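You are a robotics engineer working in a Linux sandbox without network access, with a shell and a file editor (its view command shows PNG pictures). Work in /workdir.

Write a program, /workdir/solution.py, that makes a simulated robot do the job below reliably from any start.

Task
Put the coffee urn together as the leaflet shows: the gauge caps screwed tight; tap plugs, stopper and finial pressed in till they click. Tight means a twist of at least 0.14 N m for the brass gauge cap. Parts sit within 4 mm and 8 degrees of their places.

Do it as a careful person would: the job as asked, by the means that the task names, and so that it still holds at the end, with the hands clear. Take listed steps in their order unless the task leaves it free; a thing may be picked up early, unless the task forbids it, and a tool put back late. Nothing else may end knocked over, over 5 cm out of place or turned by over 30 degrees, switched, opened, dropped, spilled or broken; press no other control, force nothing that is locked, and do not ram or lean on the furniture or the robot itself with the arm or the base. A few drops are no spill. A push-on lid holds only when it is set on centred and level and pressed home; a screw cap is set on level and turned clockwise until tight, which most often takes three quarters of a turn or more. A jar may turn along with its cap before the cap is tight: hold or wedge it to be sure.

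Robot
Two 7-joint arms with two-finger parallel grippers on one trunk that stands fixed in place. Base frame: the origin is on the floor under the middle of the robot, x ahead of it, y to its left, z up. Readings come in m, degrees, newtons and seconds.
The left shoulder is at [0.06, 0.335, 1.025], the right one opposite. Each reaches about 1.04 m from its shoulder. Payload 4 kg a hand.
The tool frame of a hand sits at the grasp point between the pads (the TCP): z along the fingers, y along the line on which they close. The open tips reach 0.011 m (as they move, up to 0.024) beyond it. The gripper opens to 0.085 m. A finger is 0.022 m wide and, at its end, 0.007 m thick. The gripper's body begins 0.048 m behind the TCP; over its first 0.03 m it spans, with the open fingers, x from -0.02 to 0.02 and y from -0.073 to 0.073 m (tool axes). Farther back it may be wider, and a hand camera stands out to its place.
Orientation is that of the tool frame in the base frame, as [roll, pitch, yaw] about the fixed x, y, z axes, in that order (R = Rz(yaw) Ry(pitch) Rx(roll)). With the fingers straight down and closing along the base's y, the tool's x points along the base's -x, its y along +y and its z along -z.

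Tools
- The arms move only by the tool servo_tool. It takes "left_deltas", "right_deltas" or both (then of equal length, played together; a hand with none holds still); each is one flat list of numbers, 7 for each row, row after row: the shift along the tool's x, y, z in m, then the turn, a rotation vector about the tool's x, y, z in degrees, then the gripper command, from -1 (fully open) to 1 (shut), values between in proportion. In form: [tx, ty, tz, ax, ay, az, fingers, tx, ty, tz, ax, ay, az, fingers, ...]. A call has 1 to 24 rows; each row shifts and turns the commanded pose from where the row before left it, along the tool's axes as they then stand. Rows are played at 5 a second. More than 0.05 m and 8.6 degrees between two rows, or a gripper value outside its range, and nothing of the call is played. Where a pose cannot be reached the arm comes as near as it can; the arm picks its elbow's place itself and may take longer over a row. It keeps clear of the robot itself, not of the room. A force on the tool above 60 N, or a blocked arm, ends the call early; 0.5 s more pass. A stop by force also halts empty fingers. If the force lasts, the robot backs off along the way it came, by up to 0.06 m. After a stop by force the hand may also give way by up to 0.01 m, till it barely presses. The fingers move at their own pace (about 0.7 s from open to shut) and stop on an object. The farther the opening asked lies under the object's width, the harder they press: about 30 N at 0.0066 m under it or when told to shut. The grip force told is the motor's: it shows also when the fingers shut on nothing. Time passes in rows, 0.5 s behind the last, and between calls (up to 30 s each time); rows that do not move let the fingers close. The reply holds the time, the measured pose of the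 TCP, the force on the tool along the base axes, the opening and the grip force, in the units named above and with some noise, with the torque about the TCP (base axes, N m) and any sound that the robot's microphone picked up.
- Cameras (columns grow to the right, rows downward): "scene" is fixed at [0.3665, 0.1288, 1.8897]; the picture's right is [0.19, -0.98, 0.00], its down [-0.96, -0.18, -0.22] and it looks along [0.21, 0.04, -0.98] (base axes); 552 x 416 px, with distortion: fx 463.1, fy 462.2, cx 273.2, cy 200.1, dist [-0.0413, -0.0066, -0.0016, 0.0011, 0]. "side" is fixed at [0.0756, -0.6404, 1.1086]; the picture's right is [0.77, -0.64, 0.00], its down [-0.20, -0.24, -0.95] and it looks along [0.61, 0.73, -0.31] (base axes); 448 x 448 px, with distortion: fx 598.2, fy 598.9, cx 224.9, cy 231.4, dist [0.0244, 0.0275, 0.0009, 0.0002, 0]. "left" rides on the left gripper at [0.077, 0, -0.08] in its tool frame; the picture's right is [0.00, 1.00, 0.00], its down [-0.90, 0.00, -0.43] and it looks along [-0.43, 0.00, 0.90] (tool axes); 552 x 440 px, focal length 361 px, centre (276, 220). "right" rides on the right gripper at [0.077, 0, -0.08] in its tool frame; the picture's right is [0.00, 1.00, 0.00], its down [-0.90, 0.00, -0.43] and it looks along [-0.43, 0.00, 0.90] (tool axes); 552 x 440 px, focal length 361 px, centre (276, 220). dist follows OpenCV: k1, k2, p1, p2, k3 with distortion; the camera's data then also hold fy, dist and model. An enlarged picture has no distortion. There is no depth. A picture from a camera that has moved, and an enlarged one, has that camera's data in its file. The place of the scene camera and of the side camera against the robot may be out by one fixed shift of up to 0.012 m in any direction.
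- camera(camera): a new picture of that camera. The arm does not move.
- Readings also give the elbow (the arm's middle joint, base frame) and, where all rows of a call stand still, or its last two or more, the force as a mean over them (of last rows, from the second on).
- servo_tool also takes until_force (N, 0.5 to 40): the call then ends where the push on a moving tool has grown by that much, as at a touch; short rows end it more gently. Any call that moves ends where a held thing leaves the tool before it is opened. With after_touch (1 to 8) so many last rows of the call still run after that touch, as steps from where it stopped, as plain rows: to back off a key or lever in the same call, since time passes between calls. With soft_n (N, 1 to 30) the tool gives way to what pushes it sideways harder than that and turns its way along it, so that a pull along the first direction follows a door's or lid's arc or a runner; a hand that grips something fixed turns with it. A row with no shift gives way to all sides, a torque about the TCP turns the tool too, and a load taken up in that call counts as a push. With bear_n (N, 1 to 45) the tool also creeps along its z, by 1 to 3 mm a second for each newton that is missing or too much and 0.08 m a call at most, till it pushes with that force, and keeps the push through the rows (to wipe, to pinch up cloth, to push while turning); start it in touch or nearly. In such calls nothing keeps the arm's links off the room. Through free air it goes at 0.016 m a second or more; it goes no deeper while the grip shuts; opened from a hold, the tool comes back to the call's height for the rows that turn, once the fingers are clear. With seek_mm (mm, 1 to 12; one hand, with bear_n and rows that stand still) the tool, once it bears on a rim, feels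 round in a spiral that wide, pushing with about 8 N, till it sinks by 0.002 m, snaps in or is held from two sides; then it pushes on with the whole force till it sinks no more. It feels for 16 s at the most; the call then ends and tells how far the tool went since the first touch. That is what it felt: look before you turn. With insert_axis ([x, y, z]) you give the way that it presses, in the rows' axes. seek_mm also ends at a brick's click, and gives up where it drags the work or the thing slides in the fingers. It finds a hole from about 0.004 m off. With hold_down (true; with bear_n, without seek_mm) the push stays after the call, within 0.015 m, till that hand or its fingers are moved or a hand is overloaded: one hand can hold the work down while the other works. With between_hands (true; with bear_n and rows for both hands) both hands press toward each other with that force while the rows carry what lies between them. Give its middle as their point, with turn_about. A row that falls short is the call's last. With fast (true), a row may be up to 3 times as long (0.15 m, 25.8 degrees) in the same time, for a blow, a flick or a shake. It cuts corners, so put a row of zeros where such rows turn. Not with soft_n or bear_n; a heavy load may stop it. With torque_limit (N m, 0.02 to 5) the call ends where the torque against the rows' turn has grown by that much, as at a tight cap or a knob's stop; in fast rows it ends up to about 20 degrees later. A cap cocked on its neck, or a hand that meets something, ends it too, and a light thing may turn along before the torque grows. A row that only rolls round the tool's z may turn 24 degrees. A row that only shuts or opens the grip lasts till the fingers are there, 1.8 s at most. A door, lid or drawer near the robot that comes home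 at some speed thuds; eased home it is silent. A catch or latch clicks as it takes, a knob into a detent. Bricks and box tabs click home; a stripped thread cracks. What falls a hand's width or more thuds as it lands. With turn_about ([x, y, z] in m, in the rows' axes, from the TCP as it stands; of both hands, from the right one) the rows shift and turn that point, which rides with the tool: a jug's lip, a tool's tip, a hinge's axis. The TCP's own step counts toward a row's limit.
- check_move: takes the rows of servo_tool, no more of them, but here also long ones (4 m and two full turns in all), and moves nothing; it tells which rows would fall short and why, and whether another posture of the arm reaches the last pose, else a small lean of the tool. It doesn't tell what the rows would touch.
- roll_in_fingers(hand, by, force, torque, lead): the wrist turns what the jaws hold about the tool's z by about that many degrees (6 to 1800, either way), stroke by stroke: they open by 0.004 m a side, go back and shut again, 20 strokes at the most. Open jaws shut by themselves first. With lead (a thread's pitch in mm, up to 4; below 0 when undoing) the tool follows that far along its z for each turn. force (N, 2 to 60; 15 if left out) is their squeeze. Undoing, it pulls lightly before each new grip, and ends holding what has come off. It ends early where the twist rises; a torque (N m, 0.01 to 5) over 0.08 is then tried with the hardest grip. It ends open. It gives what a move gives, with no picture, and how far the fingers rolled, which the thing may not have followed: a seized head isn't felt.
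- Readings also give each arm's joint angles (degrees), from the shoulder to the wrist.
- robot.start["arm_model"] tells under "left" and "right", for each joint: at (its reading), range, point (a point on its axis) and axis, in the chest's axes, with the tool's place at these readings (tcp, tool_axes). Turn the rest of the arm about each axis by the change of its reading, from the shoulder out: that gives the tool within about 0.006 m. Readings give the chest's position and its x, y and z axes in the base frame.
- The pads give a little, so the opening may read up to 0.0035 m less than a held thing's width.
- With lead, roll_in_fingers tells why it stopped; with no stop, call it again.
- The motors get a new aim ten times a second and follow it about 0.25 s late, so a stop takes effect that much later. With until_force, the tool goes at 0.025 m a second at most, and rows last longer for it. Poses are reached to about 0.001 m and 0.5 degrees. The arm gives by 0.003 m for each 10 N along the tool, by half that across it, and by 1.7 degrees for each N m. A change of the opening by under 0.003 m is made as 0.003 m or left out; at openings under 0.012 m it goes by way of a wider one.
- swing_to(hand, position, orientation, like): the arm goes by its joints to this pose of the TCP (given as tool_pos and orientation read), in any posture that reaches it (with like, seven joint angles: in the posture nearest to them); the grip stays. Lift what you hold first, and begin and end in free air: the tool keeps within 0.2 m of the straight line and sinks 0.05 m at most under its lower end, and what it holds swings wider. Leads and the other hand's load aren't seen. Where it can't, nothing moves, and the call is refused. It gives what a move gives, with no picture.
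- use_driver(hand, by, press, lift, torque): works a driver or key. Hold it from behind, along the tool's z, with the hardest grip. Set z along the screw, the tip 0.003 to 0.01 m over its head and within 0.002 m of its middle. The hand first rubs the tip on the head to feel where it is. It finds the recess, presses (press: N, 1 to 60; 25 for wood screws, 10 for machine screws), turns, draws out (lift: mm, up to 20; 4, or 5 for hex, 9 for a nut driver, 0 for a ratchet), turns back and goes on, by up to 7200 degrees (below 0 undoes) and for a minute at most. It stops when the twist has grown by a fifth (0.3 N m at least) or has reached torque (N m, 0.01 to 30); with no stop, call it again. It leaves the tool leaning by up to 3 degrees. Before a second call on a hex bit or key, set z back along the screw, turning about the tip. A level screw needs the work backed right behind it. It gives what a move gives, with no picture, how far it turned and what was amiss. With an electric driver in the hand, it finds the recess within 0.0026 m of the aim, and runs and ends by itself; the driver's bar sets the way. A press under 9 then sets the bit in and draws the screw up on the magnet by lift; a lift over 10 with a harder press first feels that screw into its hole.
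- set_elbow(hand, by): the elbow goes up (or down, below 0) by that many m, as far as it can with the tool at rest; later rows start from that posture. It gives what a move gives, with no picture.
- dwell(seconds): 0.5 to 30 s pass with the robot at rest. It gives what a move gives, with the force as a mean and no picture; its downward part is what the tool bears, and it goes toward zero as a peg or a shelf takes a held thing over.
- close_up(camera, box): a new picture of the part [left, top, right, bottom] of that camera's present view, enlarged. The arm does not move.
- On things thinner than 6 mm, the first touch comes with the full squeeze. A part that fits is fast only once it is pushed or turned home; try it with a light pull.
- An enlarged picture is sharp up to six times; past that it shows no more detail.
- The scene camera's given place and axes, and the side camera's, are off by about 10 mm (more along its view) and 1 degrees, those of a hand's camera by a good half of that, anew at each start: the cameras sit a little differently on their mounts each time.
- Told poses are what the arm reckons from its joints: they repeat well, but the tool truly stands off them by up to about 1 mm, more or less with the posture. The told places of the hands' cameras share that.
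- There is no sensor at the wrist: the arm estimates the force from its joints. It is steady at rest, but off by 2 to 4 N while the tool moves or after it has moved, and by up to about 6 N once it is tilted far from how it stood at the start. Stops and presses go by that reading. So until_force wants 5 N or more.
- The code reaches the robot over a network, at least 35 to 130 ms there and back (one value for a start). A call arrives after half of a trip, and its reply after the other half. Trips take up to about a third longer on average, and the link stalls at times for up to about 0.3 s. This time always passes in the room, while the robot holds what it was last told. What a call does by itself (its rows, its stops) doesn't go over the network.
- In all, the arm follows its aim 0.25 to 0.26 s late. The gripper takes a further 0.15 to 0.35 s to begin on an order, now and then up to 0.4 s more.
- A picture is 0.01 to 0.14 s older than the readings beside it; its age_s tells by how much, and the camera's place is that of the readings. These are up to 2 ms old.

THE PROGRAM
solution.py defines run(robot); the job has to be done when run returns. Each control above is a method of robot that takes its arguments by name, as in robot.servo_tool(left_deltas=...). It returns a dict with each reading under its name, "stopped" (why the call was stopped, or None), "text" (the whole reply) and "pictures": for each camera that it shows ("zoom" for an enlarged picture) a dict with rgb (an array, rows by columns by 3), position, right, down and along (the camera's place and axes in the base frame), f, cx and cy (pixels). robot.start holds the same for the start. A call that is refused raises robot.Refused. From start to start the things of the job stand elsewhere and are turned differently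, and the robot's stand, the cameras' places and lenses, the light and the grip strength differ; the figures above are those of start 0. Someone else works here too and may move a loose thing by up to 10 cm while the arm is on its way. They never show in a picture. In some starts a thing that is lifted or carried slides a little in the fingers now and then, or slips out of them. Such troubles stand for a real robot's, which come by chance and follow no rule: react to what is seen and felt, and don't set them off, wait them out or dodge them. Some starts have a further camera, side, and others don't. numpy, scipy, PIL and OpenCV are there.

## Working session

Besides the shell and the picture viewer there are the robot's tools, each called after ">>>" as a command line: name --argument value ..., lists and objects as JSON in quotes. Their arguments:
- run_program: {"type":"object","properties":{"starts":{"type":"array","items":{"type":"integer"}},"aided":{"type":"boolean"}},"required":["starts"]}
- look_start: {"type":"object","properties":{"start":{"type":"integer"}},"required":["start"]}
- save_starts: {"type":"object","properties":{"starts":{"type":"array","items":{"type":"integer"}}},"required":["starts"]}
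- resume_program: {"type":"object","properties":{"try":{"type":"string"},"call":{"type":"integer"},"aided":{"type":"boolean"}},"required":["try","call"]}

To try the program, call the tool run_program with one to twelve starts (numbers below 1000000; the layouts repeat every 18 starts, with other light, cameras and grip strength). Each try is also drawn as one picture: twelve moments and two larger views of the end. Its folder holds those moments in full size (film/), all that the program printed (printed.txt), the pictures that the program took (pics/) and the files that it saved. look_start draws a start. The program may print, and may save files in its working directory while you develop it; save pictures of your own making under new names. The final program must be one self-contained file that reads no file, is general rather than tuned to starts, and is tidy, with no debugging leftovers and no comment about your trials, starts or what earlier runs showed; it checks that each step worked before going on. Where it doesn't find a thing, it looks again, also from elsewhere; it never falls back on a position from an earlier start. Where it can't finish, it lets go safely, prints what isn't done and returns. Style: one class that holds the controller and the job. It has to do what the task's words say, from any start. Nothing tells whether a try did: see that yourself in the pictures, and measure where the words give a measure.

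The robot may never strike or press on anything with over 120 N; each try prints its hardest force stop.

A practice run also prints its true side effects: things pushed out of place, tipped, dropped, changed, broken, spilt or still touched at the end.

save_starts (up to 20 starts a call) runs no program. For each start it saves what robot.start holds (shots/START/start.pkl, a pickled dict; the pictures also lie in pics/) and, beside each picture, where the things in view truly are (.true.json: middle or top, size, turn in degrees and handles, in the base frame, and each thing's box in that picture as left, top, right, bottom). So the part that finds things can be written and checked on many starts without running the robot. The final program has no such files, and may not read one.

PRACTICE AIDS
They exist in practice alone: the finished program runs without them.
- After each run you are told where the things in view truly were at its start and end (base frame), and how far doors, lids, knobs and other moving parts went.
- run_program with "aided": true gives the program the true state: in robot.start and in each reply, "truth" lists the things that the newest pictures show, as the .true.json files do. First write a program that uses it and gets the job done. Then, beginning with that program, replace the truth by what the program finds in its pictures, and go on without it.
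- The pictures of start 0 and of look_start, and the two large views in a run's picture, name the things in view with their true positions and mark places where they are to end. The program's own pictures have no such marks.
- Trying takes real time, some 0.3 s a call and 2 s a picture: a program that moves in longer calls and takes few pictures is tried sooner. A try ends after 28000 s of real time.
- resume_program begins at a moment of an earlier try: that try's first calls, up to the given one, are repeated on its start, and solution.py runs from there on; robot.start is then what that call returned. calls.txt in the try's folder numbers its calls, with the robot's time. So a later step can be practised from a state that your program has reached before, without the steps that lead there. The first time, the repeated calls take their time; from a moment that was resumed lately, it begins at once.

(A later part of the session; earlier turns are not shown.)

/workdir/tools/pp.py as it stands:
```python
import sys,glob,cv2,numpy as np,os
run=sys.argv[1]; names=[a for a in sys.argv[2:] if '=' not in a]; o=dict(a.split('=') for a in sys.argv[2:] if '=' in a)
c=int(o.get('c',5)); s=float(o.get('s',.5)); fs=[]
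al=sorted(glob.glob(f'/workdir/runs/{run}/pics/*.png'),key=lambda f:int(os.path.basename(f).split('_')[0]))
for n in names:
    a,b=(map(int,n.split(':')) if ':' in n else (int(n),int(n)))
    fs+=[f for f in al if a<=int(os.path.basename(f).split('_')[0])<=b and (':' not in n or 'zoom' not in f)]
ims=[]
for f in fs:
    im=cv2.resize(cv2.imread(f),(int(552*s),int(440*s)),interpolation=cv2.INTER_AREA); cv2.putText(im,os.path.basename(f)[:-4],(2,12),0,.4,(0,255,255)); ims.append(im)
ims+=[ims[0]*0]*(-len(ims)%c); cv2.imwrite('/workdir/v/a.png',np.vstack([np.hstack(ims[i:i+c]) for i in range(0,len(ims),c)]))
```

>>> run_program --starts '[204,211,212,213,214,215,216,217,218,219,220]' --aided false

```text
start 204: the program ran to its end; ended at 925 s after 519 calls; force stops 0; side effects: none; picture: runs/087_start204/film.png
truly, at the start (base frame, m): inner coffee pot middle [0.763, 0.29, 0.78], turned -84.0 degrees; brass filter basket middle [0.767, 0.482, 0.75], turned -89.0 degrees; water spreader middle [0.569, 0.508, 0.733], turned -118.0 degrees; domed urn lid middle [0.859, -0.139, 0.765], turned -94.0 degrees; urn drip tray middle [0.542, 0.329, 0.73], turned -91.0 degrees; black drip grid middle [0.642, 0.287, 0.734], turned -86.0 degrees; gauge glass middle [0.621, -0.125, 0.777], turned -84.0 degrees; orange gauge seal middle [0.552, -0.045, 0.724], turned -95.0 degrees; gauge glass middle [0.625, -0.172, 0.777], turned -84.0 degrees; orange gauge seal middle [0.516, -0.041, 0.724], turned -92.0 degrees; brass finial middle [0.619, -0.045, 0.738], turned -61.0 degrees; brass gauge cap middle [0.509, -0.095, 0.734], turned -92.0 degrees; blue tap plug middle [0.63, -0.222, 0.748], turned -84.0 degrees; brass gauge cap middle [0.561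, -0.214, 0.734], turned -92.0 degrees; red tap plug middle [0.636, -0.278, 0.748], turned -84.0 degrees; black filler stopper middle [0.565, -0.311, 0.734], turned -89.0 degrees
truly, at the end (base frame, m): inner coffee pot middle [0.718, 0.11, 0.87], turned -101.0 degrees; brass filter basket middle [0.718, 0.111, 0.915], turned -119.0 degrees; water spreader middle [0.718, 0.11, 0.936], turned -149.0 degrees; domed urn lid middle [0.717, 0.11, 0.955], turned -78.0 degrees; urn drip tray middle [0.566, 0.111, 0.734], turned -90.0 degrees; black drip grid middle [0.567, 0.11, 0.742], turned -90.0 degrees; gauge glass middle [0.623, 0.15, 0.875], turned -60.0 degrees; orange gauge seal middle [0.623, 0.15, 0.919], turned -119.0 degrees; gauge glass middle [0.623, 0.07, 0.875], turned -74.0 degrees; orange gauge seal middle [0.623, 0.07, 0.919], turned -105.0 degrees; brass finial middle [0.717, 0.11, 1.009], turned -62.0 degrees; brass gauge cap middle [0.623, 0.07, 0.92], turned -93.0 degrees; blue tap plug middle [0.567, 0.15, 0.831], turned -91.0 degrees; brass gauge cap middle [0.623, 0.15, 0.92], turned -61.0 degrees; red tap plug middle [0.567, 0.07, 0.831], turned -90.0 degrees; black filler stopper middle [0.717, 0.011, 0.908], turned 16.0 degrees
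The coffee urn is put together.

start 211: the program ran to its end; ended at 920 s after 525 calls; force stops 0; side effects: none; picture: runs/087_start211/film.png
truly, at the start (base frame, m): inner coffee pot middle [0.766, 0.303, 0.78], turned -89.0 degrees; brass filter basket middle [0.713, 0.493, 0.75], turned -87.0 degrees; water spreader middle [0.566, 0.493, 0.733], turned -77.0 degrees; domed urn lid middle [0.87, -0.114, 0.765], turned -90.0 degrees; urn drip tray middle [0.534, 0.325, 0.73], turned -94.0 degrees; black drip grid middle [0.63, 0.299, 0.734], turned -90.0 degrees; gauge glass middle [0.631, -0.081, 0.777], turned -96.0 degrees; orange gauge seal middle [0.541, -0.054, 0.724], turned -121.0 degrees; gauge glass middle [0.626, -0.128, 0.777], turned -96.0 degrees; orange gauge seal middle [0.56, -0.109, 0.724], turned -115.0 degrees; brass finial middle [0.707, -0.106, 0.738], turned -84.0 degrees; brass gauge cap middle [0.547, -0.16, 0.734], turned -81.0 degrees; blue tap plug middle [0.621, -0.177, 0.748], turned -96.0 degrees; brass gauge cap middle [0.521, -0.221, 0.734], turned -103.0 degrees; red tap plug middle [0.615, -0.233, 0.748], turned -96.0 degrees; black filler stopper middle [0.556, -0.326, 0.734], turned -73.0 degrees
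truly, at the end (base frame, m): inner coffee pot middle [0.717, 0.109, 0.87], turned -105.0 degrees; brass filter basket middle [0.717, 0.111, 0.915], turned -118.0 degrees; water spreader middle [0.717, 0.109, 0.936], turned -107.0 degrees; domed urn lid middle [0.717, 0.11, 0.955], turned -76.0 degrees; urn drip tray middle [0.566, 0.109, 0.734], turned -90.0 degrees; black drip grid middle [0.567, 0.11, 0.742], turned -90.0 degrees; gauge glass middle [0.623, 0.15, 0.875], turned -73.0 degrees; orange gauge seal middle [0.623, 0.069, 0.919], turned -164.0 degrees; gauge glass middle [0.623, 0.069, 0.875], turned -91.0 degrees; orange gauge seal middle [0.623, 0.149, 0.919], turned -90.0 degrees; brass finial middle [0.717, 0.11, 1.009], turned -72.0 degrees; brass gauge cap middle [0.623, 0.15, 0.92], turned -51.0 degrees; blue tap plug middle [0.567, 0.15, 0.831], turned -90.0 degrees; brass gauge cap middle [0.623, 0.07, 0.92], turned -119.0 degrees; red tap plug middle [0.567, 0.07, 0.831], turned -89.0 degrees; black filler stopper middle [0.717, 0.011, 0.908], turned -43.0 degrees
Trying again: the seal is not where it was.
The coffee urn is put together.

start 212: the program ran to its end; ended at 908 s after 510 calls; force stops 0; side effects: none; picture: runs/087_start212/film.png
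truly, at the start (base frame, m): inner coffee pot middle [0.762, 0.295, 0.78], turned -90.0 degrees; brass filter basket middle [0.752, 0.499, 0.75], turned -68.0 degrees; water spreader middle [0.549, 0.443, 0.733], turned -76.0 degrees; domed urn lid middle [0.891, -0.103, 0.765], turned -94.0 degrees; urn drip tray middle [0.542, 0.287, 0.73], turned -83.0 degrees; black drip grid middle [0.637, 0.289, 0.734], turned -90.0 degrees; gauge glass middle [0.643, -0.128, 0.777], turned -89.0 degrees; orange gauge seal middle [0.527, -0.039, 0.724], turned -84.0 degrees; gauge glass middle [0.644, -0.175, 0.777], turned -89.0 degrees; orange gauge seal middle [0.621, -0.056, 0.724], turned -87.0 degrees; brass finial middle [0.722, -0.106, 0.738], turned -95.0 degrees; brass gauge cap middle [0.587, -0.164, 0.734], turned -102.0 degrees; blue tap plug middle [0.644, -0.225, 0.748], turned -89.0 degrees; brass gauge cap middle [0.563, -0.223, 0.734], turned -106.0 degrees; red tap plug middle [0.645, -0.281, 0.748], turned -89.0 degrees; black filler stopper middle [0.525, -0.293, 0.734], turned -124.0 degrees
truly, at the end (base frame, m): inner coffee pot middle [0.717, 0.109, 0.87], turned -108.0 degrees; brass filter basket middle [0.717, 0.11, 0.915], turned -98.0 degrees; water spreader middle [0.716, 0.11, 0.936], turned -111.0 degrees; domed urn lid middle [0.717, 0.11, 0.955], turned -77.0 degrees; urn drip tray middle [0.566, 0.109, 0.734], turned -90.0 degrees; black drip grid middle [0.566, 0.109, 0.742], turned -90.0 degrees; gauge glass middle [0.623, 0.07, 0.875], turned -75.0 degrees; orange gauge seal middle [0.623, 0.15, 0.919], turned -62.0 degrees; gauge glass middle [0.623, 0.149, 0.875], turned -60.0 degrees; orange gauge seal middle [0.623, 0.07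, 0.919], turned -74.0 degrees; brass finial middle [0.717, 0.11, 1.009], turned -77.0 degrees; brass gauge cap middle [0.623, 0.07, 0.92], turned -87.0 degrees; blue tap plug middle [0.567, 0.15, 0.831], turned -90.0 degrees; brass gauge cap middle [0.623, 0.15, 0.92], turned -100.0 degrees; red tap plug middle [0.567, 0.07, 0.831], turned -92.0 degrees; black filler stopper middle [0.717, 0.011, 0.908], turned -2.0 degrees
The coffee urn is put together.

start 213: the program ran to its end; ended at 933 s after 535 calls; force stops 0; side effects: none; picture: runs/087_start213/film.png
truly, at the start (base frame, m): inner coffee pot middle [0.762, 0.296, 0.78], turned -89.0 degrees; brass filter basket middle [0.718, 0.487, 0.75], turned -88.0 degrees; water spreader middle [0.587, 0.495, 0.733], turned -108.0 degrees; domed urn lid middle [0.851, -0.157, 0.765], turned -94.0 degrees; urn drip tray middle [0.534, 0.289, 0.73], turned -89.0 degrees; black drip grid middle [0.631, 0.282, 0.734], turned -95.0 degrees; gauge glass middle [0.652, -0.136, 0.777], turned -91.0 degrees; orange gauge seal middle [0.559, -0.052, 0.724], turned -97.0 degrees; gauge glass middle [0.652, -0.183, 0.777], turned -91.0 degrees; orange gauge seal middle [0.508, -0.052, 0.724], turned -81.0 degrees; brass finial middle [0.726, -0.089, 0.738], turned -55.0 degrees; brass gauge cap middle [0.608, -0.061, 0.734], turned -73.0 degrees; blue tap plug middle [0.651, -0.233, 0.748], turned -91.0 degrees; brass gauge cap middle [0.589, -0.175, 0.734], turned -110.0 degrees; red tap plug middle [0.65, -0.289, 0.748], turned -91.0 degrees; black filler stopper middle [0.521, -0.273, 0.734], turned -113.0 degrees
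truly, at the end (base frame, m): inner coffee pot middle [0.718, 0.11, 0.87], turned -105.0 degrees; brass filter basket middle [0.716, 0.109, 0.915], turned -131.0 degrees; water spreader middle [0.717, 0.11, 0.936], turned -143.0 degrees; domed urn lid middle [0.717, 0.11, 0.955], turned -56.0 degrees; urn drip tray middle [0.566, 0.111, 0.734], turned -90.0 degrees; black drip grid middle [0.567, 0.11, 0.742], turned -90.0 degrees; gauge glass middle [0.623, 0.069, 0.875], turned -75.0 degrees; orange gauge seal middle [0.623, 0.15, 0.919], turned -92.0 degrees; gauge glass middle [0.623, 0.149, 0.875], turned -60.0 degrees; orange gauge seal middle [0.623, 0.07, 0.919], turned -74.0 degrees; brass finial middle [0.717, 0.11, 1.009], turned -41.0 degrees; brass gauge cap middle [0.623, 0.07, 0.92], turned -74.0 degrees; blue tap plug middle [0.567, 0.15, 0.831], turned -90.0 degrees; brass gauge cap middle [0.623, 0.15, 0.92], turned -96.0 degrees; red tap plug middle [0.567, 0.07, 0.831], turned -89.0 degrees; black filler stopper middle [0.717, 0.011, 0.908], turned -98.0 degrees
Trying again: the right hand did not get where it should: stopped in row 8 (right hand): the held thing left the tool; the commanded pose is now the measured one.
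Trying again: the lid has slipped out of the fingers.
The coffee urn is put together.

start 214: the program ran to its end; ended at 924 s after 531 calls; force stops 0; side effects: none; picture: runs/087_start214/film.png
truly, at the start (base frame, m): inner coffee pot middle [0.777, 0.278, 0.78], turned -91.0 degrees; brass filter basket middle [0.712, 0.458, 0.75], turned -118.0 degrees; water spreader middle [0.546, 0.477, 0.733], turned -91.0 degrees; domed urn lid middle [0.886, -0.196, 0.765], turned -122.0 degrees; urn drip tray middle [0.552, 0.32, 0.73], turned -92.0 degrees; black drip grid middle [0.648, 0.277, 0.734], turned -83.0 degrees; gauge glass middle [0.615, -0.112, 0.777], turned -84.0 degrees; orange gauge seal middle [0.563, -0.036, 0.724], turned -108.0 degrees; gauge glass middle [0.619, -0.159, 0.777], turned -84.0 degrees; orange gauge seal middle [0.539, -0.118, 0.724], turned -111.0 degrees; brass finial middle [0.86, -0.037, 0.738], turned -114.0 degrees; brass gauge cap middle [0.647, -0.054, 0.734], turned -90.0 degrees; blue tap plug middle [0.624, -0.209, 0.748], turned -84.0 degrees; brass gauge cap middle [0.541, -0.173, 0.734], turned -74.0 degrees; red tap plug middle [0.63, -0.264, 0.748], turned -84.0 degrees; black filler stopper middle [0.545, -0.24, 0.734], turned -81.0 degrees
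truly, at the end (base frame, m): inner coffee pot middle [0.717, 0.109, 0.87], turned -106.0 degrees; brass filter basket middle [0.718, 0.11, 0.915], turned -149.0 degrees; water spreader middle [0.717, 0.11, 0.936], turned -121.0 degrees; domed urn lid middle [0.717, 0.11, 0.955], turned -105.0 degrees; urn drip tray middle [0.566, 0.11, 0.734], turned -90.0 degrees; black drip grid middle [0.567, 0.11, 0.742], turned -90.0 degrees; gauge glass middle [0.623, 0.15, 0.875], turned -60.0 degrees; orange gauge seal middle [0.623, 0.07, 0.919], turned -105.0 degrees; gauge glass middle [0.623, 0.07, 0.875], turned -74.0 degrees; orange gauge seal middle [0.623, 0.15, 0.919], turned -74.0 degrees; brass finial middle [0.717, 0.11, 1.009], turned -102.0 degrees; brass gauge cap middle [0.623, 0.07, 0.92], turned -75.0 degrees; blue tap plug middle [0.567, 0.15, 0.831], turned -89.0 degrees; brass gauge cap middle [0.623, 0.15, 0.92], turned -44.0 degrees; red tap plug middle [0.567, 0.07, 0.831], turned -91.0 degrees; black filler stopper middle [0.717, 0.011, 0.908], turned 25.0 degrees
Trying again: the seal is not where it was.
The coffee urn is put together.

start 215: the program ran to its end; ended at 928 s after 530 calls; force stops 0; side effects: none; picture: runs/087_start215/film.png
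truly, at the start (base frame, m): inner coffee pot middle [0.778, 0.317, 0.78], turned -91.0 degrees; brass filter basket middle [0.716, 0.493, 0.75], turned -61.0 degrees; water spreader middle [0.554, 0.478, 0.733], turned -76.0 degrees; domed urn lid middle [0.843, -0.197, 0.765], turned -110.0 degrees; urn drip tray middle [0.542, 0.325, 0.73], turned -88.0 degrees; black drip grid middle [0.643, 0.31, 0.734], turned -90.0 degrees; gauge glass middle [0.644, -0.06, 0.777], turned -89.0 degrees; orange gauge seal middle [0.596, -0.133, 0.724], turned -88.0 degrees; gauge glass middle [0.645, -0.107, 0.777], turned -89.0 degrees; orange gauge seal middle [0.583, -0.041, 0.724], turned -83.0 degrees; brass finial middle [0.707, -0.066, 0.738], turned -97.0 degrees; brass gauge cap middle [0.551, -0.138, 0.734], turned -97.0 degrees; blue tap plug middle [0.646, -0.157, 0.748], turned -89.0 degrees; brass gauge cap middle [0.561, -0.2, 0.734], turned -113.0 degrees; red tap plug middle [0.647, -0.213, 0.748], turned -89.0 degrees; black filler stopper middle [0.661, -0.293, 0.734], turned -103.0 degrees
truly, at the end (base frame, m): inner coffee pot middle [0.717, 0.11, 0.87], turned -106.0 degrees; brass filter basket middle [0.717, 0.109, 0.915], turned -92.0 degrees; water spreader middle [0.717, 0.11, 0.936], turned -107.0 degrees; domed urn lid middle [0.717, 0.109, 0.955], turned -95.0 degrees; urn drip tray middle [0.566, 0.11, 0.734], turned -90.0 degrees; black drip grid middle [0.567, 0.11, 0.742], turned -90.0 degrees; gauge glass middle [0.623, 0.069, 0.875], turned -90.0 degrees; orange gauge seal middle [0.623, 0.15, 0.919], turned -60.0 degrees; gauge glass middle [0.623, 0.15, 0.875], turned -60.0 degrees; orange gauge seal middle [0.623, 0.07, 0.919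], turned -120.0 degrees; brass finial middle [0.717, 0.109, 1.009], turned -79.0 degrees; brass gauge cap middle [0.623, 0.07, 0.92], turned -82.0 degrees; blue tap plug middle [0.567, 0.15, 0.831], turned -91.0 degrees; brass gauge cap middle [0.623, 0.15, 0.92], turned -84.0 degrees; red tap plug middle [0.567, 0.07, 0.831], turned -90.0 degrees; black filler stopper middle [0.717, 0.011, 0.908], turned -28.0 degrees
Trying again: the fingers did not get round the seal.
The coffee urn is put together.

start 216: the program ran to its end; ended at 971 s after 562 calls; force stops 0; side effects: none; picture: runs/087_start216/film.png
truly, at the start (base frame, m): inner coffee pot middle [0.769, 0.288, 0.78], turned -90.0 degrees; brass filter basket middle [0.785, 0.478, 0.75], turned -98.0 degrees; water spreader middle [0.597, 0.505, 0.733], turned -81.0 degrees; domed urn lid middle [0.835, -0.137, 0.765], turned -102.0 degrees; urn drip tray middle [0.545, 0.327, 0.73], turned -81.0 degrees; black drip grid middle [0.65, 0.311, 0.734], turned -90.0 degrees; gauge glass middle [0.648, -0.075, 0.777], turned -95.0 degrees; orange gauge seal middle [0.552, -0.048, 0.724], turned -111.0 degrees; gauge glass middle [0.645, -0.122, 0.777], turned -95.0 degrees; orange gauge seal middle [0.546, -0.117, 0.724], turned -94.0 degrees; brass finial middle [0.718, -0.119, 0.738], turned -112.0 degrees; brass gauge cap middle [0.536, -0.157, 0.734], turned -94.0 degrees; blue tap plug middle [0.641, -0.172, 0.748], turned -95.0 degrees; brass gauge cap middle [0.52, -0.212, 0.734], turned -87.0 degrees; red tap plug middle [0.636, -0.228, 0.748], turned -95.0 degrees; black filler stopper middle [0.549, -0.276, 0.734], turned -121.0 degrees
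truly, at the end (base frame, m): inner coffee pot middle [0.717, 0.109, 0.87], turned -107.0 degrees; brass filter basket middle [0.717, 0.109, 0.915], turned -129.0 degrees; water spreader middle [0.717, 0.11, 0.936], turned -141.0 degrees; domed urn lid middle [0.718, 0.109, 0.955], turned -87.0 degrees; urn drip tray middle [0.566, 0.11, 0.734], turned -90.0 degrees; black drip grid middle [0.566, 0.109, 0.742], turned -90.0 degrees; gauge glass middle [0.623, 0.15, 0.875], turned -75.0 degrees; orange gauge seal middle [0.623, 0.15, 0.919], turned -105.0 degrees; gauge glass middle [0.623, 0.07, 0.875], turned -90.0 degrees; orange gauge seal middle [0.623, 0.07, 0.919], turned -89.0 degrees; brass finial middle [0.718, 0.109, 1.009], turned -99.0 degrees; brass gauge cap middle [0.623, 0.15, 0.92], turned -64.0 degrees; blue tap plug middle [0.567, 0.15, 0.831], turned -91.0 degrees; brass gauge cap middle [0.623, 0.07, 0.92], turned -42.0 degrees; red tap plug middle [0.567, 0.07, 0.831], turned -90.0 degrees; black filler stopper middle [0.717, 0.011, 0.908], turned -91.0 degrees
Trying again: the left hand did not get where it should: stopped in row 9 (left hand): the held thing left the tool; the commanded pose is now the measured one.
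Trying again: the pot has slipped out of the fingers.
Trying again: the fingers did not get round the spreader.
The coffee urn is put together.

start 217: the program ran to its end; ended at 871 s after 524 calls; force stops 0; side effects: none; picture: runs/087_start217/film.png
truly, at the start (base frame, m): inner coffee pot middle [0.876, 0.182, 0.78], turned -89.0 degrees; brass filter basket middle [0.776, 0.385, 0.75], turned -89.0 degrees; water spreader middle [0.655, 0.482, 0.733], turned -78.0 degrees; domed urn lid middle [0.763, -0.241, 0.765], turned -94.0 degrees; urn drip tray middle [0.542, 0.284, 0.73], turned -100.0 degrees; black drip grid middle [0.641, 0.293, 0.734], turned -91.0 degrees; gauge glass middle [0.639, -0.094, 0.777], turned -95.0 degrees; orange gauge seal middle [0.621, -0.035, 0.724], turned -85.0 degrees; gauge glass middle [0.635, -0.141, 0.777], turned -95.0 degrees; orange gauge seal middle [0.538, -0.106, 0.724], turned -99.0 degrees; brass finial middle [0.789, -0.045, 0.738], turned -83.0 degrees; brass gauge cap middle [0.547, -0.154, 0.734], turned -95.0 degrees; blue tap plug middle [0.631, -0.191, 0.748], turned -95.0 degrees; brass gauge cap middle [0.511, -0.222, 0.734], turned -93.0 degrees; red tap plug middle [0.626, -0.247, 0.748], turned -95.0 degrees; black filler stopper middle [0.554, -0.304, 0.734], turned -91.0 degrees
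truly, at the end (base frame, m): inner coffee pot middle [0.717, 0.111, 0.87], turned -104.0 degrees; brass filter basket middle [0.717, 0.11, 0.915], turned -104.0 degrees; water spreader middle [0.716, 0.11, 0.936], turned -108.0 degrees; domed urn lid middle [0.717, 0.109, 0.955], turned -78.0 degrees; urn drip tray middle [0.566, 0.111, 0.734], turned -90.0 degrees; black drip grid middle [0.567, 0.112, 0.742], turned -90.0 degrees; gauge glass middle [0.623, 0.149, 0.875], turned -76.0 degrees; orange gauge seal middle [0.623, 0.07, 0.919], turned -135.0 degrees; gauge glass middle [0.623, 0.07, 0.875], turned -90.0 degrees; orange gauge seal middle [0.623, 0.15, 0.919], turned -90.0 degrees; brass finial middle [0.717, 0.109, 1.009], turned -102.0 degrees; brass gauge cap middle [0.623, 0.15, 0.92], turned -63.0 degrees; blue tap plug middle [0.567, 0.149, 0.831], turned -91.0 degrees; brass gauge cap middle [0.623, 0.07, 0.92], turned -33.0 degrees; red tap plug middle [0.567, 0.069, 0.831], turned -92.0 degrees; black filler stopper middle [0.717, 0.011, 0.908], turned -61.0 degrees
The coffee urn is put together.

start 218: the program ran to its end; ended at 962 s after 554 calls; force stops 0; side effects: none; picture: runs/087_start218/film.png
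truly, at the start (base frame, m): inner coffee pot middle [0.77, 0.292, 0.78], turned -79.0 degrees; brass filter basket middle [0.727, 0.444, 0.75], turned -88.0 degrees; water spreader middle [0.555, 0.441, 0.733], turned -91.0 degrees; domed urn lid middle [0.877, -0.22, 0.765], turned -84.0 degrees; urn drip tray middle [0.545, 0.302, 0.73], turned -88.0 degrees; black drip grid middle [0.646, 0.277, 0.734], turned -91.0 degrees; gauge glass middle [0.637, -0.046, 0.777], turned -85.0 degrees; orange gauge seal middle [0.564, -0.053, 0.724], turned -100.0 degrees; gauge glass middle [0.641, -0.093, 0.777], turned -85.0 degrees; orange gauge seal middle [0.504, -0.082, 0.724], turned -85.0 degrees; brass finial middle [0.714, -0.048, 0.738], turned -71.0 degrees; brass gauge cap middle [0.534, -0.146, 0.734], turned -122.0 degrees; blue tap plug middle [0.645, -0.143, 0.748], turned -85.0 degrees; brass gauge cap middle [0.518, -0.198, 0.734], turned -104.0 degrees; red tap plug middle [0.65, -0.199, 0.748], turned -85.0 degrees; black filler stopper middle [0.572, -0.203, 0.734], turned -105.0 degrees
truly, at the end (base frame, m): inner coffee pot middle [0.717, 0.109, 0.87], turned -95.0 degrees; brass filter basket middle [0.717, 0.109, 0.915], turned -118.0 degrees; water spreader middle [0.717, 0.11, 0.936], turned -121.0 degrees; domed urn lid middle [0.718, 0.109, 0.955], turned -70.0 degrees; urn drip tray middle [0.566, 0.109, 0.734], turned -90.0 degrees; black drip grid middle [0.566, 0.108, 0.742], turned -90.0 degrees; gauge glass middle [0.623, 0.07, 0.875], turned -84.0 degrees; orange gauge seal middle [0.623, 0.07, 0.919], turned -151.0 degrees; gauge glass middle [0.622, 0.15, 0.875], turned -60.0 degrees; orange gauge seal middle [0.622, 0.15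, 0.919], turned -60.0 degrees; brass finial middle [0.718, 0.109, 1.009], turned -72.0 degrees; brass gauge cap middle [0.623, 0.15, 0.92], turned -91.0 degrees; blue tap plug middle [0.567, 0.15, 0.831], turned -90.0 degrees; brass gauge cap middle [0.623, 0.07, 0.92], turned -59.0 degrees; red tap plug middle [0.567, 0.07, 0.831], turned -90.0 degrees; black filler stopper middle [0.717, 0.011, 0.908], turned -15.0 degrees
Trying again: the seal got stuck on the end of the glass.
Trying again: the seal has to be taken anew.
The coffee urn is put together.

start 219: the program ran to its end; ended at 980 s after 558 calls; force stops 0; side effects: none; picture: runs/087_start219/film.png
truly, at the start (base frame, m): inner coffee pot middle [0.767, 0.283, 0.78], turned -97.0 degrees; brass filter basket middle [0.746, 0.466, 0.75], turned -83.0 degrees; water spreader middle [0.554, 0.451, 0.733], turned -66.0 degrees; domed urn lid middle [0.848, -0.133, 0.765], turned -87.0 degrees; urn drip tray middle [0.553, 0.282, 0.73], turned -93.0 degrees; black drip grid middle [0.645, 0.3, 0.734], turned -90.0 degrees; gauge glass middle [0.651, -0.047, 0.777], turned -89.0 degrees; orange gauge seal middle [0.56, -0.052, 0.724], turned -119.0 degrees; gauge glass middle [0.652, -0.094, 0.777], turned -89.0 degrees; orange gauge seal middle [0.519, -0.081, 0.724], turned -83.0 degrees; brass finial middle [0.713, -0.086, 0.738], turned -114.0 degrees; brass gauge cap middle [0.533, -0.16, 0.734], turned -80.0 degrees; blue tap plug middle [0.652, -0.144, 0.748], turned -89.0 degrees; brass gauge cap middle [0.653, -0.276, 0.734], turned -96.0 degrees; red tap plug middle [0.653, -0.2, 0.748], turned -89.0 degrees; black filler stopper middle [0.524, -0.211, 0.734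], turned -90.0 degrees
truly, at the end (base frame, m): inner coffee pot middle [0.717, 0.11, 0.87], turned -111.0 degrees; brass filter basket middle [0.718, 0.11, 0.915], turned -113.0 degrees; water spreader middle [0.718, 0.109, 0.936], turned -95.0 degrees; domed urn lid middle [0.717, 0.109, 0.955], turned -73.0 degrees; urn drip tray middle [0.566, 0.109, 0.734], turned -90.0 degrees; black drip grid middle [0.566, 0.109, 0.742], turned -90.0 degrees; gauge glass middle [0.623, 0.15, 0.875], turned -75.0 degrees; orange gauge seal middle [0.622, 0.15, 0.919], turned -106.0 degrees; gauge glass middle [0.623, 0.07, 0.875], turned -75.0 degrees; orange gauge seal middle [0.622, 0.07, 0.919], turned -105.0 degrees; brass finial middle [0.717, 0.109, 1.009], turned -102.0 degrees; brass gauge cap middle [0.623, 0.07, 0.92], turned -78.0 degrees; blue tap plug middle [0.567, 0.15, 0.831], turned -90.0 degrees; brass gauge cap middle [0.623, 0.15, 0.92], turned -51.0 degrees; red tap plug middle [0.567, 0.07, 0.831], turned -90.0 degrees; black filler stopper middle [0.717, 0.011, 0.908], turned -75.0 degrees
Trying again: the seal got stuck on the end of the glass.
Trying again: the seal has to be taken anew.
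The coffee urn is put together.

start 220: the program ran to its end; ended at 896 s after 515 calls; force stops 0; side effects: none; picture: runs/087_start220/film.png
truly, at the start (base frame, m): inner coffee pot middle [0.764, 0.279, 0.78], turned -90.0 degrees; brass filter basket middle [0.765, 0.428, 0.75], turned -98.0 degrees; water spreader middle [0.563, 0.498, 0.733], turned -76.0 degrees; domed urn lid middle [0.851, -0.247, 0.765], turned -62.0 degrees; urn drip tray middle [0.543, 0.313, 0.73], turned -82.0 degrees; black drip grid middle [0.647, 0.305, 0.734], turned -94.0 degrees; gauge glass middle [0.607, -0.133, 0.777], turned -89.0 degrees; orange gauge seal middle [0.512, -0.062, 0.724], turned -86.0 degrees; gauge glass middle [0.607, -0.18, 0.777], turned -89.0 degrees; orange gauge seal middle [0.548, -0.124, 0.724], turned -64.0 degrees; brass finial middle [0.593, -0.077, 0.738], turned -74.0 degrees; brass gauge cap middle [0.665, -0.2, 0.734], turned -108.0 degrees; blue tap plug middle [0.608, -0.23, 0.748], turned -89.0 degrees; brass gauge cap middle [0.537, -0.234, 0.734], turned -99.0 degrees; red tap plug middle [0.608, -0.286, 0.748], turned -89.0 degrees; black filler stopper middle [0.519, -0.286, 0.734], turned -91.0 degrees
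truly, at the end (base frame, m): inner coffee pot middle [0.718, 0.11, 0.87], turned -104.0 degrees; brass filter basket middle [0.717, 0.11, 0.915], turned -128.0 degrees; water spreader middle [0.718, 0.11, 0.936], turned -106.0 degrees; domed urn lid middle [0.717, 0.11, 0.955], turned -33.0 degrees; urn drip tray middle [0.566, 0.109, 0.734], turned -90.0 degrees; black drip grid middle [0.566, 0.11, 0.742], turned -90.0 degrees; gauge glass middle [0.623, 0.07, 0.875], turned -75.0 degrees; orange gauge seal middle [0.624, 0.15, 0.919], turned -92.0 degrees; gauge glass middle [0.623, 0.15, 0.875], turned -60.0 degrees; orange gauge seal middle [0.623, 0.07, 0.919], turned -56.0 degrees; brass finial middle [0.717, 0.11, 1.009], turned -105.0 degrees; brass gauge cap middle [0.623, 0.15, 0.92], turned -99.0 degrees; blue tap plug middle [0.567, 0.15, 0.831], turned -90.0 degrees; brass gauge cap middle [0.623, 0.07, 0.92], turned -84.0 degrees; red tap plug middle [0.567, 0.07, 0.831], turned -90.0 degrees; black filler stopper middle [0.717, 0.011, 0.908], turned 29.0 degrees
The coffee urn is put together.
```

```bash
cd /workdir; ls runs/087_start216/pics | grep png | awk -F_ '$1>=470' | tr '\n' ' '; python3 tools/pp.py 087_start216 495:560 c=6 s=0.45; cp v/a.png v/b.png; python3 tools/pp.py 087_start215 255:320 c=6 s=0.45
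```

```text
470_left.png 472_left.png 479_left.png 481_left.png 484_left.png 487_left.png 492_left.png 497_left.png 499_left.png 506_left.png 508_left.png 511_left.png 514_left.png 522_left.png 523_zoom.png 524_zoom.png 527_left.png 528_zoom.png 532_left.png 537_left.png 541_left.png 543_left.png 551_left.png 553_left.png 558_right.png 561_right.png 566_right.png 570_right.png 572_right.png 580_right.png 582_right.png 585_right.png 588_right.png 593_right.png 597_right.png 599_right.png 606_right.png 608_right.png 
```

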